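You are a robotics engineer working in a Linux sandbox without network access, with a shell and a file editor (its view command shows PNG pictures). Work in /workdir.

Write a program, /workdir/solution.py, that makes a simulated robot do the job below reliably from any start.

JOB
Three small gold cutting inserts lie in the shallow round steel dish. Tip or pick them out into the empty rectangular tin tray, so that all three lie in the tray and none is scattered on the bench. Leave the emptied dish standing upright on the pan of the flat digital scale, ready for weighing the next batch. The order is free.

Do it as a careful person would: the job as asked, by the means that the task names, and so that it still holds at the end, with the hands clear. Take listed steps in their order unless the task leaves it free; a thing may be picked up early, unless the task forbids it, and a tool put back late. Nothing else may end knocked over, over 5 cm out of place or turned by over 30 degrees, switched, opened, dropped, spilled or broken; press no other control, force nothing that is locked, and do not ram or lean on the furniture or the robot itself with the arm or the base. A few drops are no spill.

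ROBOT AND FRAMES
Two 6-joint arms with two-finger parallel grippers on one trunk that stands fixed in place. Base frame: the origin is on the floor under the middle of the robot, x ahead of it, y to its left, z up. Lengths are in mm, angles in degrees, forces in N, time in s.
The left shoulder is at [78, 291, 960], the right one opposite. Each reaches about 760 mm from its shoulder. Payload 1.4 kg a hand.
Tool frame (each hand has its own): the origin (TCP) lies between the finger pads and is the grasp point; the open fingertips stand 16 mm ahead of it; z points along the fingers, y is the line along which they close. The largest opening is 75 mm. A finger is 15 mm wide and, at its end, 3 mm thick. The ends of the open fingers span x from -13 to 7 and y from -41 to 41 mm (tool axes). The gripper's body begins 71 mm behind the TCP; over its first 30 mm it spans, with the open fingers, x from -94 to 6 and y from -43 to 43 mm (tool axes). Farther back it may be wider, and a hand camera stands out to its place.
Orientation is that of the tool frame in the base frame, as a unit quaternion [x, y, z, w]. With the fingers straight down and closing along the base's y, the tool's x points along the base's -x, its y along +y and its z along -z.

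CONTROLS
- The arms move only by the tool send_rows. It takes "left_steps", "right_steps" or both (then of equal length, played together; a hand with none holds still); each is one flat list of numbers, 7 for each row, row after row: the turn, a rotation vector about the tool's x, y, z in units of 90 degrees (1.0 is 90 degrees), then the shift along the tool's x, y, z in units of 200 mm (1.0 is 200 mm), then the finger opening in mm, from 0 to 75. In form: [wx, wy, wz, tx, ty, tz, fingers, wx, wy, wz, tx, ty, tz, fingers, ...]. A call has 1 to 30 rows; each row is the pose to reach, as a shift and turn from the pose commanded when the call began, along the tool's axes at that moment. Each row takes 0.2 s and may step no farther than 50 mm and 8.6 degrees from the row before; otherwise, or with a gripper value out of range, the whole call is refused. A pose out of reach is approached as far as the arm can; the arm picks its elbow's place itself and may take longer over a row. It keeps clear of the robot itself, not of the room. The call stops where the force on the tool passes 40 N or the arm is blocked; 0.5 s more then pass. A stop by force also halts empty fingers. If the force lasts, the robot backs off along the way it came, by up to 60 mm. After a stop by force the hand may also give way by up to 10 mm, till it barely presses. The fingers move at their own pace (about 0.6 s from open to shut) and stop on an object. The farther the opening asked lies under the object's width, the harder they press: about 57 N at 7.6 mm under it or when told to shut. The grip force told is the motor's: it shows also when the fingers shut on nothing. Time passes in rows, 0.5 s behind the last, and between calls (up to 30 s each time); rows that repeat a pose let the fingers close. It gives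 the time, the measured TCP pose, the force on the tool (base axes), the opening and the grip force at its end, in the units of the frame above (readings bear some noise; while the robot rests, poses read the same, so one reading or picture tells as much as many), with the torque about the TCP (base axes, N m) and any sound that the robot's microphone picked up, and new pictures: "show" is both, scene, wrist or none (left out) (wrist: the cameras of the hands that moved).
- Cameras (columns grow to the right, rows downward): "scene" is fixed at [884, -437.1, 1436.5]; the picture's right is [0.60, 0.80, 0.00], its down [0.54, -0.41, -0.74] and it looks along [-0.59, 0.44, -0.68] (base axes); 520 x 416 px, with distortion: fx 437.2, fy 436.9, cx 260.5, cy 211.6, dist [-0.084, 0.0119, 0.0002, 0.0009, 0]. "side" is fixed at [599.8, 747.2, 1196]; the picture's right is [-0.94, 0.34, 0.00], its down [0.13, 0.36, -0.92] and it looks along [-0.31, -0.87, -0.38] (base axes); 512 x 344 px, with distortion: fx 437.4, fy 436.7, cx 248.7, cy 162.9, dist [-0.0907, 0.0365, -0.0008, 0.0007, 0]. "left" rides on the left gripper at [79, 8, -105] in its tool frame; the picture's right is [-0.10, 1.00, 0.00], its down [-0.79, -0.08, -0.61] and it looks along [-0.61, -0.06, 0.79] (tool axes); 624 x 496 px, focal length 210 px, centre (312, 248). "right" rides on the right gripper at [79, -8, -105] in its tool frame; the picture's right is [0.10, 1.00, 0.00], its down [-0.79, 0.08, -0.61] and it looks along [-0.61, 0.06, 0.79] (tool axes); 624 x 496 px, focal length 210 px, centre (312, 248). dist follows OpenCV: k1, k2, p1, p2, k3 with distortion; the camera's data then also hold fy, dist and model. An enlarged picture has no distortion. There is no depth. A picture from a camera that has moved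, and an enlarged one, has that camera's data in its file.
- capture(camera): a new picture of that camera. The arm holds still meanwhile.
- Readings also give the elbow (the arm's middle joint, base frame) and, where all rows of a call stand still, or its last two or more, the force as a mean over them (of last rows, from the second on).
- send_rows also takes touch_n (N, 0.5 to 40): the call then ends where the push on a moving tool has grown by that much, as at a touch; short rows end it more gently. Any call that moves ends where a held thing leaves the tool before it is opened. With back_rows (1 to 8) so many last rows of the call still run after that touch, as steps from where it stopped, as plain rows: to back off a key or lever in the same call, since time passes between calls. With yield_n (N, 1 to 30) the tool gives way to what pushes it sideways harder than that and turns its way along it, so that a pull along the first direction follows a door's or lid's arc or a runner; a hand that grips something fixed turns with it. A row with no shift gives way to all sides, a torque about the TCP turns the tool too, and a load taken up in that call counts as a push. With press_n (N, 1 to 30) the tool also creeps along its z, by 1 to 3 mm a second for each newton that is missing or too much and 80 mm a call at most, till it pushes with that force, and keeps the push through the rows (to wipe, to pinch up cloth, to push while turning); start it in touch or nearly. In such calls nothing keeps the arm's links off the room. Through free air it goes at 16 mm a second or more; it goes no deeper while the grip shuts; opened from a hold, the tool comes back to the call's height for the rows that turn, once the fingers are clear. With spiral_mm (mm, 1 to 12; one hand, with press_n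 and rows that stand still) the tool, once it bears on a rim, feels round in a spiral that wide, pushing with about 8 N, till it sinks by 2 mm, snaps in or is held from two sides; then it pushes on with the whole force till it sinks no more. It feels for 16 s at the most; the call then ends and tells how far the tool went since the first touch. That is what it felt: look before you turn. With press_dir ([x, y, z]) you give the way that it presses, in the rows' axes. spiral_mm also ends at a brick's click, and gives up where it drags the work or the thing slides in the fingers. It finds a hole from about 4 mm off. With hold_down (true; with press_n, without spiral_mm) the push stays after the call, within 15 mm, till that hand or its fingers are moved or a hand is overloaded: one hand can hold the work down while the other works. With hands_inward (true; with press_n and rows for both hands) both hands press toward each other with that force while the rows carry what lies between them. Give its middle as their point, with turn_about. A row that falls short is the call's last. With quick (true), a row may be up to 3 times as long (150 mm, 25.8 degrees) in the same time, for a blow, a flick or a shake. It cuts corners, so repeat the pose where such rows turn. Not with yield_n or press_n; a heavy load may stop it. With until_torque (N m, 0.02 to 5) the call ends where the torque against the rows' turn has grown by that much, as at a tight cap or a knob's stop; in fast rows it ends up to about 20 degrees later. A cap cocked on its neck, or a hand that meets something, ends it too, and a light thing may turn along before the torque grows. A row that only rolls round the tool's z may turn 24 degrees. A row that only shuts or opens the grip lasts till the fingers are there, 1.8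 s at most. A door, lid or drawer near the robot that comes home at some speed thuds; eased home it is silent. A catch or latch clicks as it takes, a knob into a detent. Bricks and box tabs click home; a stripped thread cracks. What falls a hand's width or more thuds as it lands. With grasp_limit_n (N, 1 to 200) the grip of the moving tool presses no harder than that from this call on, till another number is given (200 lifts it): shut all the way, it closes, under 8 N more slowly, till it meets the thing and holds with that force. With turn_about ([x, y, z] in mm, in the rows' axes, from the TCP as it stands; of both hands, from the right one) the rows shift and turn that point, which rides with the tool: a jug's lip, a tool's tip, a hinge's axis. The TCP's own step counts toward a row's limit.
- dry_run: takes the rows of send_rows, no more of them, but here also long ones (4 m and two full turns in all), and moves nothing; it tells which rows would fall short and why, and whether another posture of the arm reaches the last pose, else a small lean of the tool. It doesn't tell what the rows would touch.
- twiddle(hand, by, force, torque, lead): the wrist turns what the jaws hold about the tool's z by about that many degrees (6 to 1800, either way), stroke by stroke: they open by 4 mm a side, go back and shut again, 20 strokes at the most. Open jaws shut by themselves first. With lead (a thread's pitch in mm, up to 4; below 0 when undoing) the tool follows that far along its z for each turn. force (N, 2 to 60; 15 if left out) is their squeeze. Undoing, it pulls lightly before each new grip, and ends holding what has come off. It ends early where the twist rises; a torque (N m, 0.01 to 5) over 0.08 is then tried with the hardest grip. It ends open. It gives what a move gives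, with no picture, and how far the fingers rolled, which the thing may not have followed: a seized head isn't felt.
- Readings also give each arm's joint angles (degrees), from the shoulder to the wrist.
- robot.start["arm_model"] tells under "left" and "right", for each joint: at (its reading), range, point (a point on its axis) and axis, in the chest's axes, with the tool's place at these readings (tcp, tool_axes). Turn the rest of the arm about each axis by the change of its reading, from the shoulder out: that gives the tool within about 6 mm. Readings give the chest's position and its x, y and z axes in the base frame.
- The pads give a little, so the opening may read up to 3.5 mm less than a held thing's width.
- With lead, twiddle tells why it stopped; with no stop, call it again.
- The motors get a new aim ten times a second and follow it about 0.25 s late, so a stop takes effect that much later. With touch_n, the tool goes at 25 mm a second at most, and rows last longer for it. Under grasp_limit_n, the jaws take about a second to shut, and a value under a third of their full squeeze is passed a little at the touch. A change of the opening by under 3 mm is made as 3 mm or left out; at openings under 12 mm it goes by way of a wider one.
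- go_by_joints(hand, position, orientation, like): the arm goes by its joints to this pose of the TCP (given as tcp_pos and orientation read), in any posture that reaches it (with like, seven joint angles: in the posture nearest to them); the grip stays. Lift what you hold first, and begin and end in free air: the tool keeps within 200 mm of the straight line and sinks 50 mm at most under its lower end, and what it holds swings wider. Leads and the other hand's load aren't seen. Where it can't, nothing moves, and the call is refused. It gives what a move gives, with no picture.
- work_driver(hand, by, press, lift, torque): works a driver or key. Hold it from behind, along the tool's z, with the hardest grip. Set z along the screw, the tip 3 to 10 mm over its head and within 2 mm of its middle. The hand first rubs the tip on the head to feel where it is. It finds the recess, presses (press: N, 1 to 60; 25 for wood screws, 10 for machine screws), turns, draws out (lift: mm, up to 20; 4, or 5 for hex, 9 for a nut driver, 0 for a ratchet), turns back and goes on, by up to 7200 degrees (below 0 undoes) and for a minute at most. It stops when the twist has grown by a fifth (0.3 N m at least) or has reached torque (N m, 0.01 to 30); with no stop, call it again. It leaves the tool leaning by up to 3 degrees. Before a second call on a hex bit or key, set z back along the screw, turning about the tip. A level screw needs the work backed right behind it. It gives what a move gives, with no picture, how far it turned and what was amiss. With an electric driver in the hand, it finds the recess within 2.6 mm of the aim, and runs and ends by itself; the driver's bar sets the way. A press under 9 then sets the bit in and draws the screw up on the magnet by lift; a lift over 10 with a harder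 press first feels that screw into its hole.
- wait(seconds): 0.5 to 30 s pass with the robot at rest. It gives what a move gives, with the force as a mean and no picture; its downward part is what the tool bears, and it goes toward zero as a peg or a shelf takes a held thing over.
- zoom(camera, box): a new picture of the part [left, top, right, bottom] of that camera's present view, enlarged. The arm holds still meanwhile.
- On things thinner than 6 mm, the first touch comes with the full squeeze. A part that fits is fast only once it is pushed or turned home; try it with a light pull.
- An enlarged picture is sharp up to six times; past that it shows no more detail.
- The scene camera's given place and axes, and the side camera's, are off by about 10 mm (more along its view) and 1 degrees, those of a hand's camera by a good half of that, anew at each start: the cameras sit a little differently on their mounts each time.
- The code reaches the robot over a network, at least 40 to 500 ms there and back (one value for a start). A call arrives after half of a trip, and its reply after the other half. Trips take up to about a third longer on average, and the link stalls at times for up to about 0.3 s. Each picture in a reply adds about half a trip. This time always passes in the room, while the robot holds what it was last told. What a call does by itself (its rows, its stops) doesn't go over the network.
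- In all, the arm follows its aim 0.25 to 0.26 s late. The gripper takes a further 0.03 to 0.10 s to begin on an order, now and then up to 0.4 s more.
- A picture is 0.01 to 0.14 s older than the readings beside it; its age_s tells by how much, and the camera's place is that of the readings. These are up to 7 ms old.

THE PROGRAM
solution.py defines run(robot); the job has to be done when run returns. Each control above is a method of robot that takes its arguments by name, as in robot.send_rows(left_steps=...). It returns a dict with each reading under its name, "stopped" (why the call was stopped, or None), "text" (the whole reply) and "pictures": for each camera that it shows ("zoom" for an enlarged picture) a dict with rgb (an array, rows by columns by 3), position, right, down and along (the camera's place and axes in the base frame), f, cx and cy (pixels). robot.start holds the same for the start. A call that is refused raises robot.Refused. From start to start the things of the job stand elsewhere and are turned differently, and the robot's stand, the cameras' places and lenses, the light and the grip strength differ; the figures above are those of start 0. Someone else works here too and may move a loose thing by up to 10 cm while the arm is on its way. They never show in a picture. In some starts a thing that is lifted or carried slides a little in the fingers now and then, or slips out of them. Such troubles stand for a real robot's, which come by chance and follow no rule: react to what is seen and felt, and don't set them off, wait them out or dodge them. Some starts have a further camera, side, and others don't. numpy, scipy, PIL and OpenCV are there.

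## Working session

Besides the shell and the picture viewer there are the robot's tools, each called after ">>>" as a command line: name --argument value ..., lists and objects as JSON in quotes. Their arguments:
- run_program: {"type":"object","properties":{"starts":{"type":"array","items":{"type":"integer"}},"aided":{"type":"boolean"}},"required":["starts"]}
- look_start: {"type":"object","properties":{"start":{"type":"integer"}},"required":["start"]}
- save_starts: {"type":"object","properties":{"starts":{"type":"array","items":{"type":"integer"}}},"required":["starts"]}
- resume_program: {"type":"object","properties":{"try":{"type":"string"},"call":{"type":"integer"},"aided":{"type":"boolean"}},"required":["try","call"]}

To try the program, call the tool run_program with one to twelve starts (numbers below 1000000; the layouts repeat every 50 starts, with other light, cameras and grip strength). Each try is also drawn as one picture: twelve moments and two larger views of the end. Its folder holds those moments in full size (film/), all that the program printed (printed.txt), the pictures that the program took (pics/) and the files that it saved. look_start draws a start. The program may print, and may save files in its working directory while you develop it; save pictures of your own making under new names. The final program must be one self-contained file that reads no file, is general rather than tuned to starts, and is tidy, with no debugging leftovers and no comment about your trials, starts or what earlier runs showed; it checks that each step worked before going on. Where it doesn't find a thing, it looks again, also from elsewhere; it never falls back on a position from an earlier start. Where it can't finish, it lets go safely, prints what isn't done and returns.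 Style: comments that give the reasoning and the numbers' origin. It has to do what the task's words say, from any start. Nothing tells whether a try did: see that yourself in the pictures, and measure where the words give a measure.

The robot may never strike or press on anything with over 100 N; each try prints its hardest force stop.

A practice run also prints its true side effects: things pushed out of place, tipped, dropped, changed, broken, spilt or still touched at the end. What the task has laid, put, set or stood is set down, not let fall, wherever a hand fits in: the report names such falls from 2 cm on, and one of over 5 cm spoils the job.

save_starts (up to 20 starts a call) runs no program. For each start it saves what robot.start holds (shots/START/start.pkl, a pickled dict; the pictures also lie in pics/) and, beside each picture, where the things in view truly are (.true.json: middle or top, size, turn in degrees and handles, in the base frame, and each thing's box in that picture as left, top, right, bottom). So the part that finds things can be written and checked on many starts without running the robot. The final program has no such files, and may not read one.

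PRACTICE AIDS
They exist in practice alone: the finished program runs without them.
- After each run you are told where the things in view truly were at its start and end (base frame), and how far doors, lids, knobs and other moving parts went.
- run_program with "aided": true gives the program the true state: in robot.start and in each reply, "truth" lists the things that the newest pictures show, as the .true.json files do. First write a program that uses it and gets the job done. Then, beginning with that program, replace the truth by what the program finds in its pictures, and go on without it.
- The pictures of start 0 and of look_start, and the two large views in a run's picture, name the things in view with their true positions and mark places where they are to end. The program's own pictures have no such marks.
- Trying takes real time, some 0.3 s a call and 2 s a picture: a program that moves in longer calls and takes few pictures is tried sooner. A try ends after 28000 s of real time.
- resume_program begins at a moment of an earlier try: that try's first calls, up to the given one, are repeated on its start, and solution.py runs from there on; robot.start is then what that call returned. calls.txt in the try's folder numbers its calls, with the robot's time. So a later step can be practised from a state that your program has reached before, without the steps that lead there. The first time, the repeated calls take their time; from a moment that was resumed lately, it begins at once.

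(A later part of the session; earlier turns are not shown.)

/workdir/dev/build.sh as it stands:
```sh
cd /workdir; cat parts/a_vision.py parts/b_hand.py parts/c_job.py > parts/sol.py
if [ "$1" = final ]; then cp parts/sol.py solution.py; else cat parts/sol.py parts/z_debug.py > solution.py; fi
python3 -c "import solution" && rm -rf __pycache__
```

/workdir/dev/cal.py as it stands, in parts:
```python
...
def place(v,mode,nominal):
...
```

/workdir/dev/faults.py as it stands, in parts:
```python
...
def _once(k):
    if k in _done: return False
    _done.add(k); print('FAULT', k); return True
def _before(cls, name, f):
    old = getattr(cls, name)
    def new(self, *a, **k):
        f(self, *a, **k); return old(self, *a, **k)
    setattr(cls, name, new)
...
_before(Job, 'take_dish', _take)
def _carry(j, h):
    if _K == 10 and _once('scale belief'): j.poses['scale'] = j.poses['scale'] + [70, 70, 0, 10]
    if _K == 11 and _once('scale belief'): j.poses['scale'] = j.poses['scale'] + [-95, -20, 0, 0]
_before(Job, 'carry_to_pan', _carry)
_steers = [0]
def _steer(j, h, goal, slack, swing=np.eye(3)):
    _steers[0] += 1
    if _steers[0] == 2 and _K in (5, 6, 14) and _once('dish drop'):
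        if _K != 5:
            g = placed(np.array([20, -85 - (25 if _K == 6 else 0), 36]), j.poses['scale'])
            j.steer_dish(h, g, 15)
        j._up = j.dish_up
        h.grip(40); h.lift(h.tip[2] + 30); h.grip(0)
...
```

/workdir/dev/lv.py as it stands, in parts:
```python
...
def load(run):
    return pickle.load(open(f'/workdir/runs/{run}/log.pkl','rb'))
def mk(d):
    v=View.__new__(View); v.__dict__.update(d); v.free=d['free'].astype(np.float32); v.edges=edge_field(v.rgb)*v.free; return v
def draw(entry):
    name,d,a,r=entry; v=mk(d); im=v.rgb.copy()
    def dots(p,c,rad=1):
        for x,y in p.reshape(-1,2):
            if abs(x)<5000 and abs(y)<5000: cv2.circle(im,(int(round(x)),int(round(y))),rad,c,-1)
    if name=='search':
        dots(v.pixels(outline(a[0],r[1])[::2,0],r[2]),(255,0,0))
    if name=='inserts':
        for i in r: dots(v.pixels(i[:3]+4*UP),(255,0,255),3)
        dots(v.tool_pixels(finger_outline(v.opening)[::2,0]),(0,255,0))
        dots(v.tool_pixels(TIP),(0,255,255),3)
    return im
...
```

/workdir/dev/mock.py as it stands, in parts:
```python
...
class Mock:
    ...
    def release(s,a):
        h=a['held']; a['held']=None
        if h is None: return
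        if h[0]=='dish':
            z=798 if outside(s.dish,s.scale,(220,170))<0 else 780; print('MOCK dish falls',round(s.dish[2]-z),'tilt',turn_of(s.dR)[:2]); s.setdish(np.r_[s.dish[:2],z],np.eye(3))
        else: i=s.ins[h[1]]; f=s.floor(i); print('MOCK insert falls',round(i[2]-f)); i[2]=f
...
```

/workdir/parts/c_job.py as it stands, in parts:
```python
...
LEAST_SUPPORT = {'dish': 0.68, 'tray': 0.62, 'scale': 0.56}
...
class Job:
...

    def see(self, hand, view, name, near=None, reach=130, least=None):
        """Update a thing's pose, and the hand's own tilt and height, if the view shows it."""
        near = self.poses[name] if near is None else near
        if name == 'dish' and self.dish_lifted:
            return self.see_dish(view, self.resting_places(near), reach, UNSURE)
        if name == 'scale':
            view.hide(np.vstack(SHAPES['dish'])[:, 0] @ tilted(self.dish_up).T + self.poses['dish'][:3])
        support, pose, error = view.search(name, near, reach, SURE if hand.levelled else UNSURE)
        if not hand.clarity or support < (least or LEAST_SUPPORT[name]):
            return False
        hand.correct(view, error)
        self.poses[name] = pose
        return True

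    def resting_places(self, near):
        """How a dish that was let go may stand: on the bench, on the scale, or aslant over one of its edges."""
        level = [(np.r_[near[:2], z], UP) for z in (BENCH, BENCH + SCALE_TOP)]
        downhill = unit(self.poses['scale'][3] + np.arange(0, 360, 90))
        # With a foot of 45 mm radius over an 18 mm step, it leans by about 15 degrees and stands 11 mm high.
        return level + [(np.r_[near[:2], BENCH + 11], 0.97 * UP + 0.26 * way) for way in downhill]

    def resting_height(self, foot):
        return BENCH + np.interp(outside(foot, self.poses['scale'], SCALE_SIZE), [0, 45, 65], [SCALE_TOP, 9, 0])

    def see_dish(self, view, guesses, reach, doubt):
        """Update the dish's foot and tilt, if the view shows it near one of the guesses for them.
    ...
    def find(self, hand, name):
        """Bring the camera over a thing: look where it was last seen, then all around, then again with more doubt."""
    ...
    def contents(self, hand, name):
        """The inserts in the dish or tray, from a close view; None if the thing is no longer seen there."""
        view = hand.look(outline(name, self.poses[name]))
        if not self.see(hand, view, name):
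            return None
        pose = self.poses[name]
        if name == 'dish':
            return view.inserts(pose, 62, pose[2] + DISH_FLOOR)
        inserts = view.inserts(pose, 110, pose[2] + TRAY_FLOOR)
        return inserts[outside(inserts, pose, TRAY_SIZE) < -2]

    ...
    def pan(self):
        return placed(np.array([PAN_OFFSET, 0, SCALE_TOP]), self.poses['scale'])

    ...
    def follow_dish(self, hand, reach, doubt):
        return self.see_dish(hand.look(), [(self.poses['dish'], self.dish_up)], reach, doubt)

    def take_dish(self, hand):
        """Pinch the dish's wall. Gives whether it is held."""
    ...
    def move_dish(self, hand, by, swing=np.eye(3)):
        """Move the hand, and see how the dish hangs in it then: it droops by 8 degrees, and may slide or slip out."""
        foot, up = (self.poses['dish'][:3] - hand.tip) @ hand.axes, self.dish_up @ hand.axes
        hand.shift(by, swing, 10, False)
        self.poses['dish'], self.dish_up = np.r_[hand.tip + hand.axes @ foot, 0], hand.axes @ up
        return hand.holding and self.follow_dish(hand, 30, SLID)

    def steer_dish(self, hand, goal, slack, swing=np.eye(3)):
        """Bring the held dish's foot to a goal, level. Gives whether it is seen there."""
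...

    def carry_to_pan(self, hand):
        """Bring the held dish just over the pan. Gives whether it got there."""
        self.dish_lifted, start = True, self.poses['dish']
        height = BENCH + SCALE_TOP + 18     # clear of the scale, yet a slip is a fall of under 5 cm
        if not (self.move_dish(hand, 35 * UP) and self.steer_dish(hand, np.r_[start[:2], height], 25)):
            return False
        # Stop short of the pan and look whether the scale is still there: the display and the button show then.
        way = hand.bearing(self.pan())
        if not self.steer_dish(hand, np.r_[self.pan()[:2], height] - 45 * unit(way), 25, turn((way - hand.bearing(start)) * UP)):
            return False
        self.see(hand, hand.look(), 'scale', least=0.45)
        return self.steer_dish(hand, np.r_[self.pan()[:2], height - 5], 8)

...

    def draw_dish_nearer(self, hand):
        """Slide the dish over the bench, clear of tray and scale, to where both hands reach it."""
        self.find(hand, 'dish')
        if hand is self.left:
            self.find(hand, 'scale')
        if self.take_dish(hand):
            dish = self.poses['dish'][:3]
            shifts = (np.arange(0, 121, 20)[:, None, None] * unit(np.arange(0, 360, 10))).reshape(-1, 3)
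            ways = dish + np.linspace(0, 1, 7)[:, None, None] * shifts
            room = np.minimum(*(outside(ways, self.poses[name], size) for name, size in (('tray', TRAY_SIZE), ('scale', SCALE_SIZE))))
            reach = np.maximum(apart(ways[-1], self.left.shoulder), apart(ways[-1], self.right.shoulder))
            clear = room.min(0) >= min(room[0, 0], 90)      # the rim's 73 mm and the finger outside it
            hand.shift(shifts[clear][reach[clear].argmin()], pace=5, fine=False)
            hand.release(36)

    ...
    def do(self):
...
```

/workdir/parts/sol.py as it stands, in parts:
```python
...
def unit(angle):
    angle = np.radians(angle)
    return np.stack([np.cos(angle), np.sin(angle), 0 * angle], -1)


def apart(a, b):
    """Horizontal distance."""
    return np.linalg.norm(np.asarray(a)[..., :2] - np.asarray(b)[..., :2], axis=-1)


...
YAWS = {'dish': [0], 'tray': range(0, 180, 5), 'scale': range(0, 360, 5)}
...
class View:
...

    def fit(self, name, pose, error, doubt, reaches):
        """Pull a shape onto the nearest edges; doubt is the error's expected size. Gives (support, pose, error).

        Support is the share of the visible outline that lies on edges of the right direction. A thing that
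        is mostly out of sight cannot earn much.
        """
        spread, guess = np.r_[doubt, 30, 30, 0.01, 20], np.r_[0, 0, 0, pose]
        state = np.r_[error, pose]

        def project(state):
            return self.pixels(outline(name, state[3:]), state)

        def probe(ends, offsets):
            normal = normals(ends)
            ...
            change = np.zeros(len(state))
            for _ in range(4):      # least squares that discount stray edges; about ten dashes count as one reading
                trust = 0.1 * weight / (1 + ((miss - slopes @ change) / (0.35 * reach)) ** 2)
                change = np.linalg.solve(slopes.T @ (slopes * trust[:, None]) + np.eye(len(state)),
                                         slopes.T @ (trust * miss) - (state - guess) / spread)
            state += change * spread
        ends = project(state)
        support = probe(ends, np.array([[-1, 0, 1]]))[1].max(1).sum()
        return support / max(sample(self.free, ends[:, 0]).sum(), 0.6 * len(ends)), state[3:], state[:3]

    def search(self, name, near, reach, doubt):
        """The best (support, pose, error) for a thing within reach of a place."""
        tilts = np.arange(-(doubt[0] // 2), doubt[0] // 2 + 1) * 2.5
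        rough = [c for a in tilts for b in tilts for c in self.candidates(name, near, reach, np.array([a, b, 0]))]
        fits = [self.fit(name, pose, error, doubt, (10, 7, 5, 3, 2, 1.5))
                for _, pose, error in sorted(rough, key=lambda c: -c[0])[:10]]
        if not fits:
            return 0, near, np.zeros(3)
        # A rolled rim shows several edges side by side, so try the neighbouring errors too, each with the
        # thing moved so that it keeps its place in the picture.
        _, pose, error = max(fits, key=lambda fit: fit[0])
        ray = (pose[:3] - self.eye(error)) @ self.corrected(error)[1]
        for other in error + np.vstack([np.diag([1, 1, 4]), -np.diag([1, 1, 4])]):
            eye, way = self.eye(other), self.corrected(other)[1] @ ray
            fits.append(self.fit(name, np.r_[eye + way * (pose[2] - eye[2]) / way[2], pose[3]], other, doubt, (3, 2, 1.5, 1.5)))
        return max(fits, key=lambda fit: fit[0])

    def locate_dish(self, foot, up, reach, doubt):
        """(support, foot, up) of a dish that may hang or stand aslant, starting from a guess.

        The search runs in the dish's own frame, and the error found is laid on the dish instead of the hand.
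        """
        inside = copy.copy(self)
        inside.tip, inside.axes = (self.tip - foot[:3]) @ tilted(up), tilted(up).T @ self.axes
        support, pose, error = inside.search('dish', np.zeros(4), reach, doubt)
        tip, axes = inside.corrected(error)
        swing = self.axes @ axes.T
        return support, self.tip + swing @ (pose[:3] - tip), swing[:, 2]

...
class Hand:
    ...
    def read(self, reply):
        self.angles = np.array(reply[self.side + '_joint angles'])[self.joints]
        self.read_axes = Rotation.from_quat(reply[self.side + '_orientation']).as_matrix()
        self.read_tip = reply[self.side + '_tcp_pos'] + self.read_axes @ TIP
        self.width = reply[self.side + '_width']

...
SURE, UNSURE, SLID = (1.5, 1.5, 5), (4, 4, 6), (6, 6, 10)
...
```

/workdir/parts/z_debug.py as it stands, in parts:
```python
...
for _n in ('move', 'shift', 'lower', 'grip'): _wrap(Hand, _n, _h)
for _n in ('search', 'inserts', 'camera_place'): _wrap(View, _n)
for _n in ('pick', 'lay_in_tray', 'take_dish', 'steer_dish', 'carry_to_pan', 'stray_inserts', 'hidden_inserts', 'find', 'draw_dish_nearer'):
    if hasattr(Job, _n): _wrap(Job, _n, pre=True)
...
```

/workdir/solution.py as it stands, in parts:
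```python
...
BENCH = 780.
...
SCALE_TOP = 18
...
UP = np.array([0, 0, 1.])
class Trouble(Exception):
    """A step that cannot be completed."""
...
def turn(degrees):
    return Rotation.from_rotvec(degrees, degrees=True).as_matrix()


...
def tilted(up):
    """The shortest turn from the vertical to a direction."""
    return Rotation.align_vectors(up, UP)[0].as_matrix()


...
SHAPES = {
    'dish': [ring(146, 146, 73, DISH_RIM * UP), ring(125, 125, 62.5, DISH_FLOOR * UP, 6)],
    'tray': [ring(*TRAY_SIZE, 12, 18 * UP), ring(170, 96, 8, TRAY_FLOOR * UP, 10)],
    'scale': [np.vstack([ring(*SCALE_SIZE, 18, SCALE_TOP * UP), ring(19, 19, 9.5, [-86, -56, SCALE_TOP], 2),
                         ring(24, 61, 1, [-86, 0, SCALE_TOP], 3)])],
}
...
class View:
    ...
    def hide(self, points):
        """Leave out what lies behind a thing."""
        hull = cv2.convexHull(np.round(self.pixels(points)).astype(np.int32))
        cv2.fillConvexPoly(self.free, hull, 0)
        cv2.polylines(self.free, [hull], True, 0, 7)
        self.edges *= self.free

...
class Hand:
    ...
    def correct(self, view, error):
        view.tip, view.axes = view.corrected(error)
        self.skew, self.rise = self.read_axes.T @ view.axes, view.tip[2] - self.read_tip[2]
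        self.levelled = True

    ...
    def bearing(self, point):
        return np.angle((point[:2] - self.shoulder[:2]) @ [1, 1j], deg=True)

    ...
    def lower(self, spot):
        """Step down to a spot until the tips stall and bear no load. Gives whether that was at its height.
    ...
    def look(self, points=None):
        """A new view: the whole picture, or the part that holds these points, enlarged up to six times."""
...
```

```bash
cd /workdir; for r in runs/017_*; do echo $r; grep -h 'VANT\|CRASH' $r/out.txt; grep -h 'search scale' $r/out.txt | grep -o '\[L[0-9]*\]' | tr '\n' ' '; echo; done
```

```text
runs/017_start10019
VANT 0 -160 0.59 [ 23.2   5.1  -0.  180.3] [-0.7 -0.9  1.1]
VANT 0 -120 0.60 [ 19.8   5.7   0.  180.5] [-0.4 -0.6 -0.1]
VANT -50 -120 0.84 [3.6 2.6 0.  0.6] [-0.3  1.  -0.3]
VANT 50 -120 0.54 [ 20.3   6.6  -0.  179.9] [-0.2 -0.3  0.5]
VANT 0 -80 0.56 [ 24.8   7.5  -0.  181.8] [ 0.4 -0.6  2.3]
VANT -45 0 0.78 [1.6 2.8 0.  1.2] [-0.3  0.8  0.1]
[L3] [L4] [L12] [L14] [L16] [L18] [L20] [L22] 
runs/017_start11025
VANT 0 -160 0.60 [ 13.4  -2.6   0.  182. ] [-0.7 -0.7 -3. ]
VANT 0 -120 0.50 [ 19.1  -0.5   0.  182.4] [ 0.5 -1.2 -2.1]
VANT -50 -120 0.78 [ 0.7 -6.3  0.   0.3] [-0.5 -0.3 -2.7]
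VANT 50 -120 0.49 [ 16.1  -3.8   0.  180.5] [-0.4 -0.3 -2.1]
VANT 0 -80 0.39 [13.  -3.3  0.   1.4] [ 0.4 -1.1 -1.3]
VANT -45 0 0.73 [ 2.8 -7.6  0.   0.6] [ 0.  -0.3 -2.6]
[L2] [L8] [L10] [L12] [L14] [L16] [L18] 
runs/017_start214
VANT 0 -160 0.61 [ 16.4  -3.2  -0.  178.2] [ 0.8 -0.6  1.9]
VANT 0 -120 0.57 [ 17.9  -1.   -0.  178.5] [ 0.5 -0.5  1.9]
VANT -50 -120 0.81 [ 0.3 -3.2 -0.  -1.7] [ 0.7 -0.5  0.3]
VANT 50 -120 0.47 [ 13.1  -0.1   0.  176.9] [0.  0.1 0.1]
VANT 0 -80 0.47 [ 13.    1.8  -0.  178.6] [ 0.1 -0.1  0.4]
VANT -45 0 0.85 [-0.3  8.5  0.  -1.8] [-0.1 -0.1 -0.1]
[L3] [L9] [L11] [L13] [L15] [L17] [L19] 
runs/017_start420
VANT 0 -160 0.60 [  23.8   10.9   -0.  -179.9] [-0.4 -0.7  1. ]
VANT 0 -120 0.61 [  26.3   12.4   -0.  -180. ] [-0.5 -0.8  3. ]
VANT -50 -120 0.82 [ 7.4  7.6 -0.   1.6] [-0.2  2.5  4.1]
VANT 50 -120 0.53 [  16.7   19.3    0.  -179.2] [-0.2 -0.2 -0.9]
VANT 0 -80 0.52 [  25.6    9.2   -0.  -176.6] [ 0.3 -0.2  5.3]
VANT -45 0 0.75 [ 1.2  6.2 -0.   2. ] [-1.   1.5  4.9]
[L3] [L4] [L11] [L13] [L15] [L17] [L19] [L21] 
runs/017_start573
VANT 0 -160 0.63 [  38.     4.6   -0.  -179.8] [-0.9 -0.8  0.8]
VANT 0 -120 0.45 [  44.9   43.9   -0.  -181.4] [ 0.2 -0.8  2.7]
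VANT -50 -120 0.55 [  36.3    4.6    0.  -176.9] [-0.5 -0.9 -3. ]
VANT 50 -120 0.51 [ 123.2   21.3    0.  -177.8] [-0.6  0.  -1.2]
VANT 0 -80 0.50 [  27.9    9.9    0.  -178.3] [-0.3 -0.5 -1.8]
VANT -45 0 0.54 [-2.2  6.6  0.  -0.2] [-0.2  0.4 -2.3]
[L3] [L4] [L11] [L13] [L15] [L17] [L20] [L23] 
runs/017_start726
VANT 0 -160 0.54 [ 10.   -7.8  -0.  179.1] [ 0.3 -0.3  1. ]
VANT 0 -120 0.54 [ 11.1  -6.9  -0.  179.4] [ 0.1 -0.4  0.9]
VANT -50 -120 0.74 [-3.3 -8.3 -0.  -0.7] [ 0.2 -0.1  1.6]
VANT 50 -120 0.42 [ 69.6   4.5   0.  187.7] [-1.1 -0.6 -2.2]
VANT 0 -80 0.51 [ 12.5  -6.5  -0.  179.6] [-0.1 -0.2  0.8]
VANT -45 0 0.71 [-0.5 -4.6 -0.  -0.5] [-0.3 -0.4  1. ]
[L3] [L4] [L9] [L10] [L11] [L12] [L13] [L14] 
```

```bash
cd /workdir; grep -v 'search' runs/017_start726/out.txt | cut -c1-700 | sed -n 10,40p
```

```text
#10 find l scale -> [454.5 131.4 780.    2.3]  
> take_dish l
#11 move [519.3 -16.6 850. ] R 36 -> True tip [519.9 -15.9 850.3] press 1.4 w 36.0 rise -0.3 lean 31 elb 65 
#12 see_dish -> True foot [479.9 -76.5 785.1] up [-0.2  1.5] 
#13 shift [ -1.7  -3.4 -21.6] -> True tip [521.8 -21.9 833.1] press -0.0 w 36.0 rise -0.3 lean 31 elb 65 
#14 shift [ -3.5   2.1 -24.3] -> True tip [518.3 -20.1 811. ] press 2.0 w 36.0 rise -0.3 lean 29 elb 64 
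#15 see_dish -> True foot [480.2 -75.2 784.4] up [0.1 1.1] 
#16 grip 0 -> None tip [516.8 -21.9 814.3] press 4.9 w 3.4 rise -0.3 lean 30 elb 64 
#16 take_dish l -> True  
#17 shift [ 0.  0. 35.] R 10 False -> True tip [512.8 -16.2 828.2] press -12.0 w 3.0 rise -0.3 lean 27 elb 61 
#18 see_dish -> True foot [477.8 -66.3 791.2] up [-3.1 -6.8] 
> steer_dish l [480.2 -75.2 816. ] 25
#19 shift [ 4.2 -5.1 16.7] R 10 False -> True tip [518.6 -15.8 844.2] press -18.9 w 3.0 rise -0.3 lean 30 elb 57 
#20 see_dish -> True foot [482.8 -67.4 813. ] up [-1.2 -3. ] 
#20 steer_dish l [480.2 -75.2 816. ] 25 -> True  
> steer_dish l [472.5 -27.8 816. ] 25 R
!!TEXT stopped in row 10 (left hand): the held thing left the tool; the commanded pose is now the measured one ['t: 38.3', "left joints allow a turn about the tool's z of: [140.0, -100.0]", 'stopped in row 10 (left hand): the held thing left the tool; the commanded pose is now the measured one']
#21 shift [-29.7  50.3  -0.5] R 10 False -> False tip [492.5  21.9 857.5] press 0.0 w 0.0 rise -0.3 lean 35 elb 89 
#21 steer_dish l [472.5 -27.8 816. ] 25 R -> False  
VANT 0 -160 0.54 [ 10.   -7.8  -0.  179.1] [ 0.3 -0.3  1. ]
> steer_dish l [472.5  12.2 816. ] 25 R
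#23 shift [ -1.4  51.9 -13.8] R 10 False -> True tip [491.7  75.6 842.6] press -1.9 w 0.0 rise -0.3 lean 32 elb 93 
#23 steer_dish l [472.5  12.2 816. ] 25 R -> False  
VANT 0 -120 0.54 [ 11.1  -6.9  -0.  179.4] [ 0.1 -0.4  0.9]
> steer_dish l [422.5  12.2 816. ] 25 R
#25 shift [-51.   -1.6   1. ] R 10 False -> True tip [438.8  73.  842.4] press -3.7 w 0.0 rise -0.3 lean 32 elb 108 
#25 steer_dish l [422.5  12.2 816. ] 25 R -> False  
VANT -50 -120 0.74 [-3.3 -8.3 -0.  -0.7] [ 0.2 -0.1  1.6]
> steer_dish l [522.5  12.2 816. ] 25 R
#27 shift [102.4   0.9   1.3] R 10 False -> True tip [543.9  72.7 846.3] press -2.5 w 0.0 rise -0.3 lean 33 elb 76 
#27 steer_dish l [522.5  12.2 816. ] 25 R -> False  
```

View /workdir/runs/017_start726/film.png

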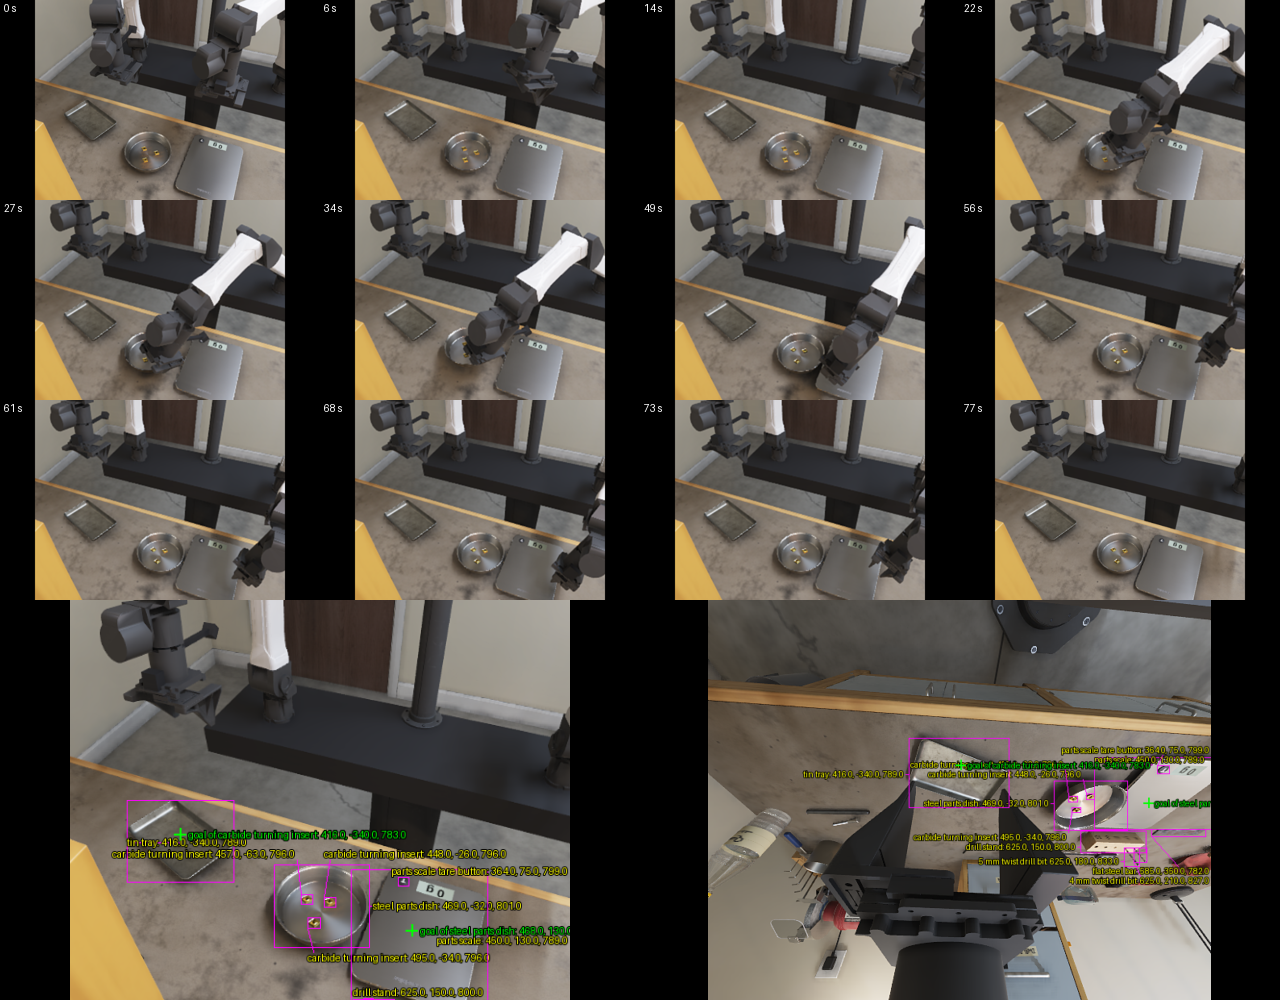

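```bash
cd /workdir; cat > dev/t9.py <<'E'
import sys,glob,re,pickle,numpy as np
sys.path[:0]=['/workdir/dev','/workdir/parts']
from lv import *
import sol
rng=np.random.default_rng(0)
for run in sorted(glob.glob('/workdir/runs/01[3-7]_*')):
    txt=open(run+'/out.txt').read().splitlines(); L=pickle.load(open(run+'/log.pkl','rb'))
    if 'FAULT scale belief' in txt: continue
    ks=[int(re.search(r'\[L(\d+)\]',l)[1]) for i,l in enumerate(txt) if 'search scale' in l and 'steer_dish' in txt[i-1]]
    if '017' in run: ks=ks[-1:]
    for k in ks[:1]:
        name,d,a,r=L[k]; v=mk(d); near=a[1]
        sol.YAWS['scale']=np.round(near[3])+np.arange(-10,11,5)
        s,p,e=v.search('scale',near,30,SURE)
        neg=[]
        for ang in range(0,360,45):
            n2=p+np.r_[rng.uniform(55,100)*unit(ang),0]
            s2,p2,_=v.search('scale',n2,30,SURE)
            if apart(p2,p)>20: neg.append(s2)
        print(run[-14:],'old %.2f'%r[0],'narrow %.2f'%s,(p-near).round(0),'neg',np.round(sorted(neg)[::-1][:3],2))
E
python3 dev/t9.py
```

```text
s/013_start163 old 0.75 narrow 0.75 [  5. -21.  -0.   2.] neg [0.43 0.33 0.24]
s/013_start214 old 0.82 narrow 0.82 [-4.  6. -0. -1.] neg [0.4  0.26 0.23]
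s/013_start369 old 0.74 narrow 0.74 [1. 2. 0. 1.] neg [0.32 0.22 0.18]
s/013_start420 old 0.76 narrow 0.76 [-0.  7. -0.  2.] neg [0.25 0.23 0.19]
s/013_start522 old 0.67 narrow 0.67 [ 1.  3. -0. -2.] neg [0.37 0.31 0.28]
s/013_start573 old 0.54 narrow 0.55 [-2.  9.  0. -0.] neg [0.25 0.23 0.2 ]
s/013_start624 old 0.80 narrow 0.80 [-0.  4.  0. -1.] neg [0.34 0.31 0.26]
s/013_start675 old 0.74 narrow 0.74 [ 1. -1.  0.  1.] neg [0.41 0.38 0.36]
s/013_start726 old 0.39 narrow 0.36 [-24.  -3.  -0.  -0.] neg [0.36 0.24 0.22]
s/013_start778 old 0.75 narrow 0.75 [ 0.  3. -0. -1.] neg [0.31 0.29 0.23]
/014_start1029 old 0.75 narrow 0.76 [ 0. -7.  0.  0.] neg [0.34 0.32 0.22]
/014_start3031 old 0.74 narrow 0.74 [-1. -5. -0.  0.] neg [0.31 0.29 0.21]
/014_start5032 old 0.76 narrow 0.76 [-2. -6. -0. -0.] neg [0.32 0.23 0.2 ]
/014_start6033 old 0.52 narrow 0.38 [-10.  -7.   0.   1.] neg [0.51 0.33 0.32]
/014_start7034 old 0.77 narrow 0.77 [-3. -6. -0.  0.] neg [0.31 0.24 0.24]
015_start12036 old 0.77 narrow 0.77 [-2. -3. -0.  0.] neg [0.44 0.27 0.23]
015_start14039 old 0.76 narrow 0.76 [ 1.  4.  0. -0.] neg [0.31 0.29 0.27]
/015_start2030 old 0.84 narrow 0.84 [-0.  8. -0. -2.] neg [0.28 0.26 0.22]
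/015_start2035 old 0.69 narrow 0.69 [-2. -4. -0. -1.] neg [0.4  0.34 0.3 ]
/015_start4037 old 0.75 narrow 0.75 [-1.  4.  0.  1.] neg [0.36 0.26 0.22]
016_start13038 old 0.61 narrow 0.61 [ 3.  5. -0. -2.] neg [0.3  0.27 0.25]
016_start15009 old 0.83 narrow 0.83 [-2. -3. -0. -0.] neg [0.43 0.34 0.26]
/016_start8013 old 0.65 narrow 0.65 [ 2. -9.  0.  2.] neg [0.24 0.2  0.19]
/016_start9015 old 0.45 narrow 0.38 [-1.  5.  0. -1.] neg [0.29 0.25 0.25]
017_start10019 old 0.78 narrow 0.77 [1. 3. 0. 1.] neg [0.35 0.34 0.25]
017_start11025 old 0.73 narrow 0.73 [ 3. -8.  0.  1.] neg [0.32 0.28 0.27]
s/017_start214 old 0.85 narrow 0.85 [-0.  8.  0. -2.] neg [0.42 0.4  0.33]
s/017_start420 old 0.75 narrow 0.75 [ 1.  6. -0.  2.] neg [0.36 0.3  0.22]
s/017_start573 old 0.54 narrow 0.40 [ 7.  3. -0. -1.] neg [0.2  0.18 0.15]
s/017_start726 old 0.71 narrow 0.72 [-0. -3. -0. -1.] neg [0.38 0.35 0.2 ]
```

```bash
cd /workdir; cat > dev/t10.py <<'E'
import sys,glob,re,pickle,numpy as np
sys.path[:0]=['/workdir/dev','/workdir/parts']
from lv import *
import sol
ims=[]
for run in ('013_start726','014_start6033','016_start9015','017_start573','016_start13038','013_start573'):
    txt=open('runs/'+run+'/out.txt').read().splitlines(); L=load(run)
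    ks=[int(re.search(r'\[L(\d+)\]',l)[1]) for i,l in enumerate(txt) if 'search scale' in l and 'steer_dish' in txt[i-1]]
    k=ks[-1] if '017' in run else ks[0]
    name,d,a,r=L[k]; v=mk(d); near=a[1]
    sol.YAWS['scale']=np.round(near[3])+np.arange(-10,11,5)
    r1=v.search('scale',near,30,SURE); r2=v.search('scale',near,30,UNSURE); r3=v.fit('scale',near,np.zeros(3),SURE,(10,7,5,3,2,1.5))
    print(run,*['%.2f %s %s'%(s,(p-near).round(0),e.round(1)) for s,p,e in (r1,r2,r3)],sep=' | ')
    im=draw((name,d,a,r2)); im[v.free==0]//=2; ims.append(im[:300,:420])
cv2.imwrite('view/a.png',np.vstack([np.hstack(ims[:3]),np.hstack(ims[3:])])[...,::-1])
E
python3 dev/t10.py
```

```text
013_start726 | 0.36 [-24.  -3.  -0.  -0.] [-0.1 -0.   0. ] | 0.65 [ 1. -3.  0. -0.] [-0.4 -2.2 -1.3] | 0.63 [ 0. -1.  0. -0.] [ 0.4 -0.5 -2.6]
014_start6033 | 0.38 [-10.  -7.   0.   1.] [ 0.4 -0.4 -1.2] | 0.53 [ 2. -7. -0.  1.] [ 0.6 -0.8  0.1] | 0.52 [ 1. -8. -0.  1.] [ 0.1 -0.3  0.2]
016_start9015 | 0.38 [-1.  5.  0. -1.] [ 0.  -0.1  0.1] | 0.51 [ 1. -3.  0. -1.] [ 1.  -2.  -0.8] | 0.49 [-1. -4.  0. -1.] [ 0.2 -0.5 -0.7]
017_start573 | 0.40 [ 7.  3. -0. -1.] [-1.7  1.7  7.3] | 0.47 [-0.  0. -0.  0.] [-4.   3.3  4.9] | 0.54 [-2.  6.  0. -0.] [-0.5  0.6 -2. ]
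016_start13038 | 0.61 [ 3.  5. -0. -2.] [-0.5  0.1  2. ] | 0.63 [ 4.  4. -0. -2.] [-2.1 -1.1  1.4] | 0.61 [ 2.  3. -0. -2.] [-0.6  0.3  1.9]
013_start573 | 0.55 [-2.  9.  0. -0.] [-0.1  0.  -0.8] | 0.55 [-2.  9.  0. -0.] [-0.3  0.6 -2.2] | 0.55 [-2.  9.  0. -0.] [-0.1  0.  -0.7]
```

View /workdir/view/a.png

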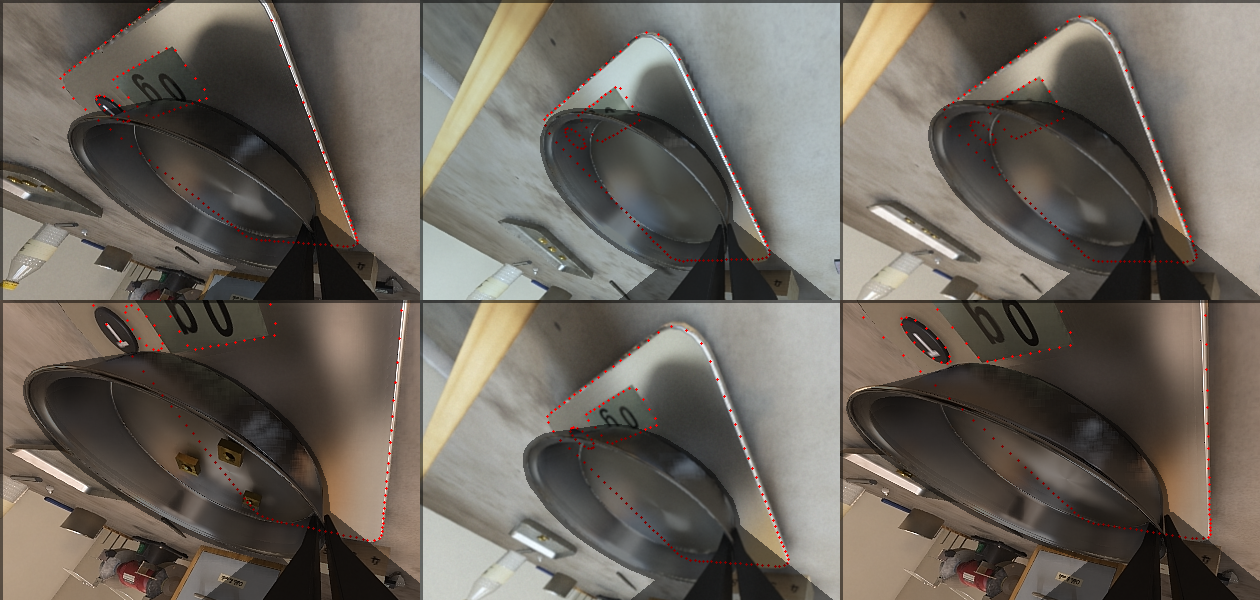

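```bash
cd /workdir; python3 - <<'E'
p='parts/a_vision.py'; s=open(p).read()
s=s.replace('''    def fit(self, name, pose, error, doubt, reaches):''','''    def fit(self, name, pose, error, doubt, reaches=(10, 7, 5, 3, 2, 1.5), share=0.6):''')
s=s.replace('''        Support is the share of the visible outline that lies on edges of the right direction. A thing that
        is mostly out of sight cannot earn much.
''','''        Support is how much of the visible outline lies on edges of the right direction. It shrinks where
        less than the given share of the outline is in sight.
''')
s=s.replace("0.6 * len(ends))","share * len(ends))")
s=s.replace('''        fits = [self.fit(name, pose, error, doubt, (10, 7, 5, 3, 2, 1.5))
                for _, pose, error in sorted(rough, key=lambda c: -c[0])[:10]]''','''        fits = [self.fit(name, pose, error, doubt) for _, pose, error in sorted(rough, key=lambda c: -c[0])[:10]]''')
s=s.replace('''    def locate_dish(self''','''    def confirm(self, name, pose, doubt):
        """The best (support, pose, error) for a thing that should be within 25 mm of a pose, and is half hidden."""
        starts = [pose + [x, y, 0, 0] for x in (-15, 0, 15) for y in (-15, 0, 15)]
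        return max((self.fit(name, start, np.zeros(3), doubt, share=0.4) for start in starts), key=lambda fit: fit[0])

    def locate_dish(self''')
open(p,'w').write(s)
E
sh dev/build.sh; cat > dev/t9.py <<'E'
import sys,glob,re,pickle,numpy as np
sys.path[:0]=['/workdir/dev','/workdir/parts']
from lv import *
import sol
rng=np.random.default_rng(0)
for run in sorted(glob.glob('/workdir/runs/01[3-7]_*')):
    txt=open(run+'/out.txt').read().splitlines(); L=pickle.load(open(run+'/log.pkl','rb'))
    ks=[int(re.search(r'\[L(\d+)\]',l)[1]) for i,l in enumerate(txt) if 'search scale' in l and 'steer_dish' in txt[i-1]]
    if '017' in run: ks=ks[-1:]
    for k in ks[:1]:
        name,d,a,r=L[k]; v=mk(d); near=a[1]
        s,p,e=v.confirm('scale',near,SURE)
        neg=[]
        for ang in range(0,360,30):
            n2=p+np.r_[rng.uniform(45,100)*unit(ang),0]
            s2,p2,_=v.confirm('scale',n2,SURE)
            if apart(p2,p)>20: neg.append(s2)
        print(run[-14:],'MOVED' if 'FAULT scale belief' in txt else '','old %.2f'%r[0],'confirm %.2f'%s,(p-near).round(0),e.round(1),'neg',np.round(sorted(neg)[::-1][:3],2))
E
python3 dev/t9.py
```

```text
s/013_start163  old 0.75 confirm 0.73 [  3. -18.  -0.   1.] [-0.4 -0.9  0.5] neg [0.49 0.41 0.36]
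s/013_start214  old 0.82 confirm 0.82 [-4.  7. -0. -1.] [-0.9  0.3  3.9] neg [0.41 0.4  0.4 ]
s/013_start369  old 0.74 confirm 0.78 [1. 2. 0. 1.] [-0.6  0.2 -1.1] neg [0.48 0.35 0.29]
s/013_start420  old 0.76 confirm 0.76 [-0.  7. -0.  2.] [-0.7  0.9  2.7] neg [0.34 0.28 0.28]
s/013_start522  old 0.67 confirm 0.80 [ 0.  1. -0. -1.] [-0.5  0.2  2. ] neg [0.41 0.39 0.39]
s/013_start573  old 0.54 confirm 0.78 [-2.  9.  0. -0.] [-0.1  0.  -0.7] neg [0.35 0.31 0.3 ]
s/013_start624  old 0.80 confirm 0.82 [-0.  4.  0. -1.] [-0.2 -0.  -0.6] neg [0.28 0.28 0.26]
s/013_start675  old 0.74 confirm 0.85 [ 1. -1.  0.  1.] [ 0.6 -0.3 -2.8] neg [0.4  0.3  0.27]
s/013_start726  old 0.39 confirm 0.81 [ 0. -3.  0. -0.] [ 0.2 -0.4 -2. ] neg [0.42 0.36 0.29]
s/013_start778  old 0.75 confirm 0.86 [ 0.  3. -0. -1.] [-0.5 -0.2  1.5] neg [0.55 0.41 0.4 ]
/014_start1029  old 0.75 confirm 0.81 [ 0. -7.  0.  0.] [-0.4 -0.4 -1.2] neg [0.57 0.43 0.4 ]
/014_start3031  old 0.74 confirm 0.83 [-1. -4.  0.  1.] [-0.2 -0.1 -0.1] neg [0.42 0.31 0.28]
/014_start5032  old 0.76 confirm 0.75 [-2. -2.  0. -0.] [ 0.3 -0.3 -0.6] neg [0.55 0.46 0.31]
/014_start6033  old 0.52 confirm 0.81 [  2. -11.  -0.   1.] [ 0.1 -0.2  0. ] neg [0.44 0.41 0.36]
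/014_start7034  old 0.77 confirm 0.80 [-2. -6. -0.  0.] [-0.3 -0.4  0. ] neg [0.44 0.29 0.28]
015_start12036  old 0.77 confirm 0.77 [-2. -4. -0. -0.] [-0.2 -0.1  1.1] neg [0.5  0.39 0.35]
015_start14039  old 0.76 confirm 0.85 [ 1.  4.  0. -0.] [ 0.3 -0.4 -1.7] neg [0.46 0.3  0.29]
/015_start2030  old 0.84 confirm 0.84 [-1.  8. -0. -2.] [-0.4  0.   0.7] neg [0.56 0.36 0.36]
/015_start2035  old 0.69 confirm 0.82 [-2. -2. -0. -1.] [-0.5 -0.2  0.5] neg [0.52 0.49 0.43]
/015_start4037  old 0.75 confirm 0.86 [-1.  4.  0.  1.] [-0.2  0.  -0. ] neg [0.57 0.4  0.26]
016_start10019 MOVED old 0.47 confirm 0.06 [-14. -15.  -0.   2.] [ 0.  -0.   0.1] neg [0.25 0.25 0.24]
016_start11025 MOVED old 0.35 confirm 0.48 [18. 11. -0. -1.] [-0.1  0.1  1.3] neg [0.31 0.29 0.29]
016_start13038  old 0.61 confirm 0.74 [ 2.  3. -0. -2.] [-0.6  0.3  1.9] neg [0.38 0.38 0.37]
016_start15009  old 0.83 confirm 0.83 [-2. -2. -0. -0.] [-0.3 -0.2  0.6] neg [0.3  0.28 0.27]
/016_start8013  old 0.65 confirm 0.84 [  2. -10.   0.   2.] [ 0.4 -0.5 -2.8] neg [0.41 0.35 0.34]
/016_start9015  old 0.45 confirm 0.76 [-1. -8.  0. -1.] [ 0.1 -0.2 -0.2] neg [0.35 0.34 0.32]
017_start10019  old 0.78 confirm 0.76 [1. 4. 0. 0.] [-0.6  0.4 -1.3] neg [0.42 0.41 0.3 ]
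017_start11025  old 0.73 confirm 0.75 [ 3. -7.  0.  1.] [ 0.1 -0.3 -3.1] neg [0.5  0.44 0.4 ]
s/017_start214  old 0.85 confirm 0.85 [-1.  9. -0. -2.] [-0.2 -0.1  0.1] neg [0.44 0.33 0.29]
s/017_start420  old 0.75 confirm 0.81 [ 1.  7. -0.  2.] [-0.8  1.4  4.5] neg [0.57 0.32 0.27]
s/017_start573  old 0.54 confirm 0.82 [-2.  6.  0. -0.] [-0.5  0.7 -2.1] neg [0.33 0.27 0.23]
s/017_start726  old 0.71 confirm 0.82 [-0. -3. -0. -1.] [-0.1 -0.6  0.8] neg [0.36 0.36 0.31]
```

```bash
cd /workdir; python3 - <<'E'
p='parts/c_job.py'; s=open(p).read()
old=s[s.index("    def see(self, hand, view"):s.index("    def resting_places(")]
new='''    def see(self, hand, view, name, near, reach):
        """Update a thing's pose, and the hand's own tilt and height, if the view shows it."""
        if name == 'dish' and self.dish_lifted:
            return self.see_dish(view, self.resting_places(near), reach, UNSURE)
        if name == 'scale':
            view.hide(self.dish_outline())
        support, pose, error = view.search(name, near, reach, SURE if hand.levelled else UNSURE)
        if not hand.clarity or support < LEAST_SUPPORT[name]:
            return False
        hand.correct(view, error)
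        self.poses[name] = pose
        return True

    def dish_outline(self):
        return np.vstack(SHAPES['dish'])[:, 0] @ tilted(self.dish_up).T + self.poses['dish'][:3]

'''
s=s.replace(old,new)
s=s.replace("        if not self.see(hand, view, name):\n","        if not self.see(hand, view, name, self.poses[name], 130):\n")
old=s[s.index("    def carry_to_pan(self, hand):"):s.index("    def draw_dish_nearer(")]
new='''    def scale_still_there(self, hand):
        """Check past the held dish, and refine the scale's pose. In place it earns 0.75 or more, moved under 0.6."""
        view = hand.look()
        view.hide(self.dish_outline())
        support, pose, error = view.confirm('scale', self.poses['scale'], SURE)
        if support < 0.65:
            return False
        hand.correct(view, error)
        self.poses['scale'] = pose
        return True

    def carry_to_pan(self, hand, wary):
        """Bring the held dish just over the pan. Gives whether it got there."""
        self.dish_lifted, start = True, self.poses['dish']
        height = BENCH + SCALE_TOP + 18     # clear of the scale, yet a slip is a fall of under 5 cm
        if not (self.move_dish(hand, 35 * UP) and self.steer_dish(hand, np.r_[start[:2], height], 25)):
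            return False
        # 45 mm short of the pan, the camera sees the scale's near end, and the foot is not yet over the button.
        way = hand.bearing(self.pan())
        swing = turn((way - hand.bearing(start)) * UP)
        if not self.steer_dish(hand, np.r_[self.pan()[:2], height] - 45 * unit(way), 25, swing):
            return False
        if not self.scale_still_there(hand) and wary:
            self.steer_dish(hand, np.r_[start[:2], height], 25, swing.T)
            return False
        return self.steer_dish(hand, np.r_[self.pan()[:2], height - 5], 8)

    def set_dish_down(self, hand, spot):
        """Lower the dish until it is borne: where that is expected, or else on the bench."""
        grip = hand.tip - self.poses['dish'][:3]
        for z in (self.resting_height(spot), BENCH):
            if hand.holding and hand.press < 3:
                hand.lower(np.r_[spot[:2], z] + grip)
        hand.release(36)

    def see_dish_on_pan(self, hand):
        """Find dish and scale anew. If they are close, judge both from the same place."""
        self.find(hand, 'dish')
        self.find(hand, 'scale')
        if apart(self.poses['dish'], self.pan()) < 60:
            self.follow_dish(hand, 30, SURE)
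        self.on_pan = apart(self.poses['dish'], self.pan()) < 20
        return self.on_pan

    def stand_dish_on_pan(self):
        hand = self.left
        self.see_dish_on_pan(hand)
        for attempt in range(6):
            if self.take_dish(hand):
                # If the scale cannot be made out past the dish time after time, the view from above has to do.
                arrived = self.carry_to_pan(hand, wary=attempt < 3)
                self.set_dish_down(hand, self.pan() if arrived else self.poses['dish'])
            if self.see_dish_on_pan(hand):
                return
        raise Trouble('the dish could not be set on the pan')

'''
s=s.replace(old,new)
open(p,'w').write(s)
p='parts/z_debug.py'; s=open(p).read()
s=s.replace("('search', 'inserts', 'camera_place')","('search', 'confirm', 'inserts', 'camera_place')").replace("'carry_to_pan',","'carry_to_pan', 'see_dish_on_pan',")
open(p,'w').write(s)
p='dev/faults.py'; s=open(p).read()
s=s.replace("def _carry(j, h):","def _carry(j, h, wary):").replace("_K in (5, 6, 14)","_K in (5, 6, 14, 17)").replace("(25 if _K == 6 else 0)","{6: 25, 14: 0, 17: 70}[_K]")
s=s.replace("_steers = [0]","""def _down(j, h, spot):
    if _K == 18 and _once('late scale'):
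        j.steer_dish(h, np.r_[j.pan()[:2] + [50, 75], 816], 8); spot[:2] = j.poses['dish'][:2]; j.poses['scale'] = j.poses['scale'] + [50, 75, 0, 0]
_before(Job, 'set_dish_down', _down)
_steers = [0]""")
open(p,'w').write(s)
p='dev/lv.py'; s=open(p).read()
s=s.replace("if name=='search':","if name in('search','confirm'):")
open(p,'w').write(s)
E
sh dev/build.sh; tail -25 dev/mock.py; for e in 0 0,scale,60,60 0,slipD,100 0,slipI,100 0,dishL,40,-60; do echo == $e; timeout 250 python3 dev/mock.py $e 2>&1 | tail -3; done;  cat dev/faults.py >> solution.py; python3 -c "import solution"; rm -rf __pycache__
```

```text
        for g in(1,-1): poly(((np.array([[-60,0,-50],[-25,0,-9],[-6,0,15],[5.5,0,16],[5.5,3,16],[7,5.6,-5],[7,30,-50]])+[0,a['w']/2,0])*[1,g,1]-TIP)@R.T+tip,(35,35,35))
        return dict(rgb=np.clip(im+np.random.normal(0,2,im.shape),0,255).astype(np.uint8),f=f,cx=cx,cy=cy)
    def capture(s,camera): return {'text':'','pictures':{camera:s.render(camera,210.3,312,248)}}
    def zoom(s,camera,box):
        assert 0<=box[0]<box[2]<=624 and 0<=box[1]<box[3]<=496,box
        k=624/(box[2]-box[0]); return {'text':'','pictures':{'zoom':s.render(camera,210.3*k,(312-box[0])*k,(248-box[1])*k)}}
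def once(s,key,cond):
    if cond and key not in s.fired: s.fired.add(key); print('MOCK EVENT',key); return True
def ev(kind,v=None):
    def f(s,k,a):
        tip=s.true(a)[0]; H=a['held']
        if kind=='dishR' and once(s,kind,k=='right' and tip[2]<900): s.setdish(s.dish+[*v,0])
        if kind=='dishL' and once(s,kind,k=='left' and tip[2]<900): s.setdish(s.dish+[*v,0])
        if kind=='tray' and once(s,kind,bool(H) and apart(tip,s.tray)<120): s.tray=s.tray+[*v,0,15]
        if kind=='scale' and once(s,kind,bool(H) and H[0]=='dish' and apart(s.dish,H[3])>20): s.scale=s.scale+[*v,0,10]
        if kind=='wall' and once(s,kind,True): s.ins[0][:]=np.r_[s.dish+[*v,14],10]
        if kind=='slipI' and once(s,kind,bool(H) and H[0]=='ins' and apart(tip,s.dish)>v[0]): s.release(a); a['w']=0; return True
        if kind=='slipD' and once(s,kind,bool(H) and H[0]=='dish' and np.linalg.norm(s.dish-H[3])>v[0]): s.release(a); a['w']=0; return True
    return f
if __name__=='__main__':
    os.makedirs('/tmp/mock',exist_ok=True); os.chdir('/tmp/mock')
    for arg in sys.argv[1:]:
        p=arg.split(','); m=Mock(int(p[0]),ev(p[1],[float(x) for x in p[2:]]) if len(p)>1 else None); print('==',arg); S.run(m)
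        print('tray',[bool(outside(i,m.tray,(180,105))<0) for i in m.ins],'dish-pan',m.dish-placed(np.array([18,0,18]),m.scale), [l[5:] for l in open('out.txt').read().splitlines() if l.startswith('MOCK') and 'offset' not in l and 'insert falls 0' not in l])
        os.system('cp out.txt "out_%s.txt"'%arg)
== 0
calls 139 cpu 18 picks 3 takes 1 stops 0

tray [True, True, True] dish-pan [-1.   1.4  0. ] ['dish grip 68.92360035573509 25.381837782858042', 'dish falls 0 tilt [-0.1 -0.5]']
== 0,scale,60,60
calls 174 cpu 25 picks 3 takes 2 stops 0

tray [True, True, True] dish-pan [-0.9  1.2  0. ] ['dish grip 68.88885114204074 24.996818051534092', 'EVENT scale', 'dish falls 0 tilt [-0.6  0.4]', 'dish grip 68.91780887469085 25.71847670350894', 'dish falls 0 tilt [-0.3  0.1]']
== 0,slipD,100
calls 156 cpu 23 picks 3 takes 2 stops 1

tray [True, True, True] dish-pan [-1.4  2.3  0. ] ['dish grip 69.05001689768451 25.167574894870086', 'EVENT slipD', 'dish falls 35 tilt [-0.5 -0.7]', 'dish grip 69.45345902937004 26.466754343452294', 'dish falls 0 tilt [-0.3 -0.2]']
== 0,slipI,100
calls 166 cpu 19 picks 4 takes 1 stops 1

tray [True, True, True] dish-pan [-1.   1.9  0. ] ['EVENT slipI', 'insert falls 53', 'dish grip 69.07871922917377 25.157105029574836', 'dish falls 0 tilt [-0.3 -0.3]']
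== 0,dishL,40,-60
calls 141 cpu 17 picks 3 takes 1 stops 0

tray [True, True, True] dish-pan [-0.9  1.7  0. ] ['EVENT dishL', 'dish grip 68.48503661454598 25.21821498352847', 'dish falls 0 tilt [-0.1 -0.5]']
```

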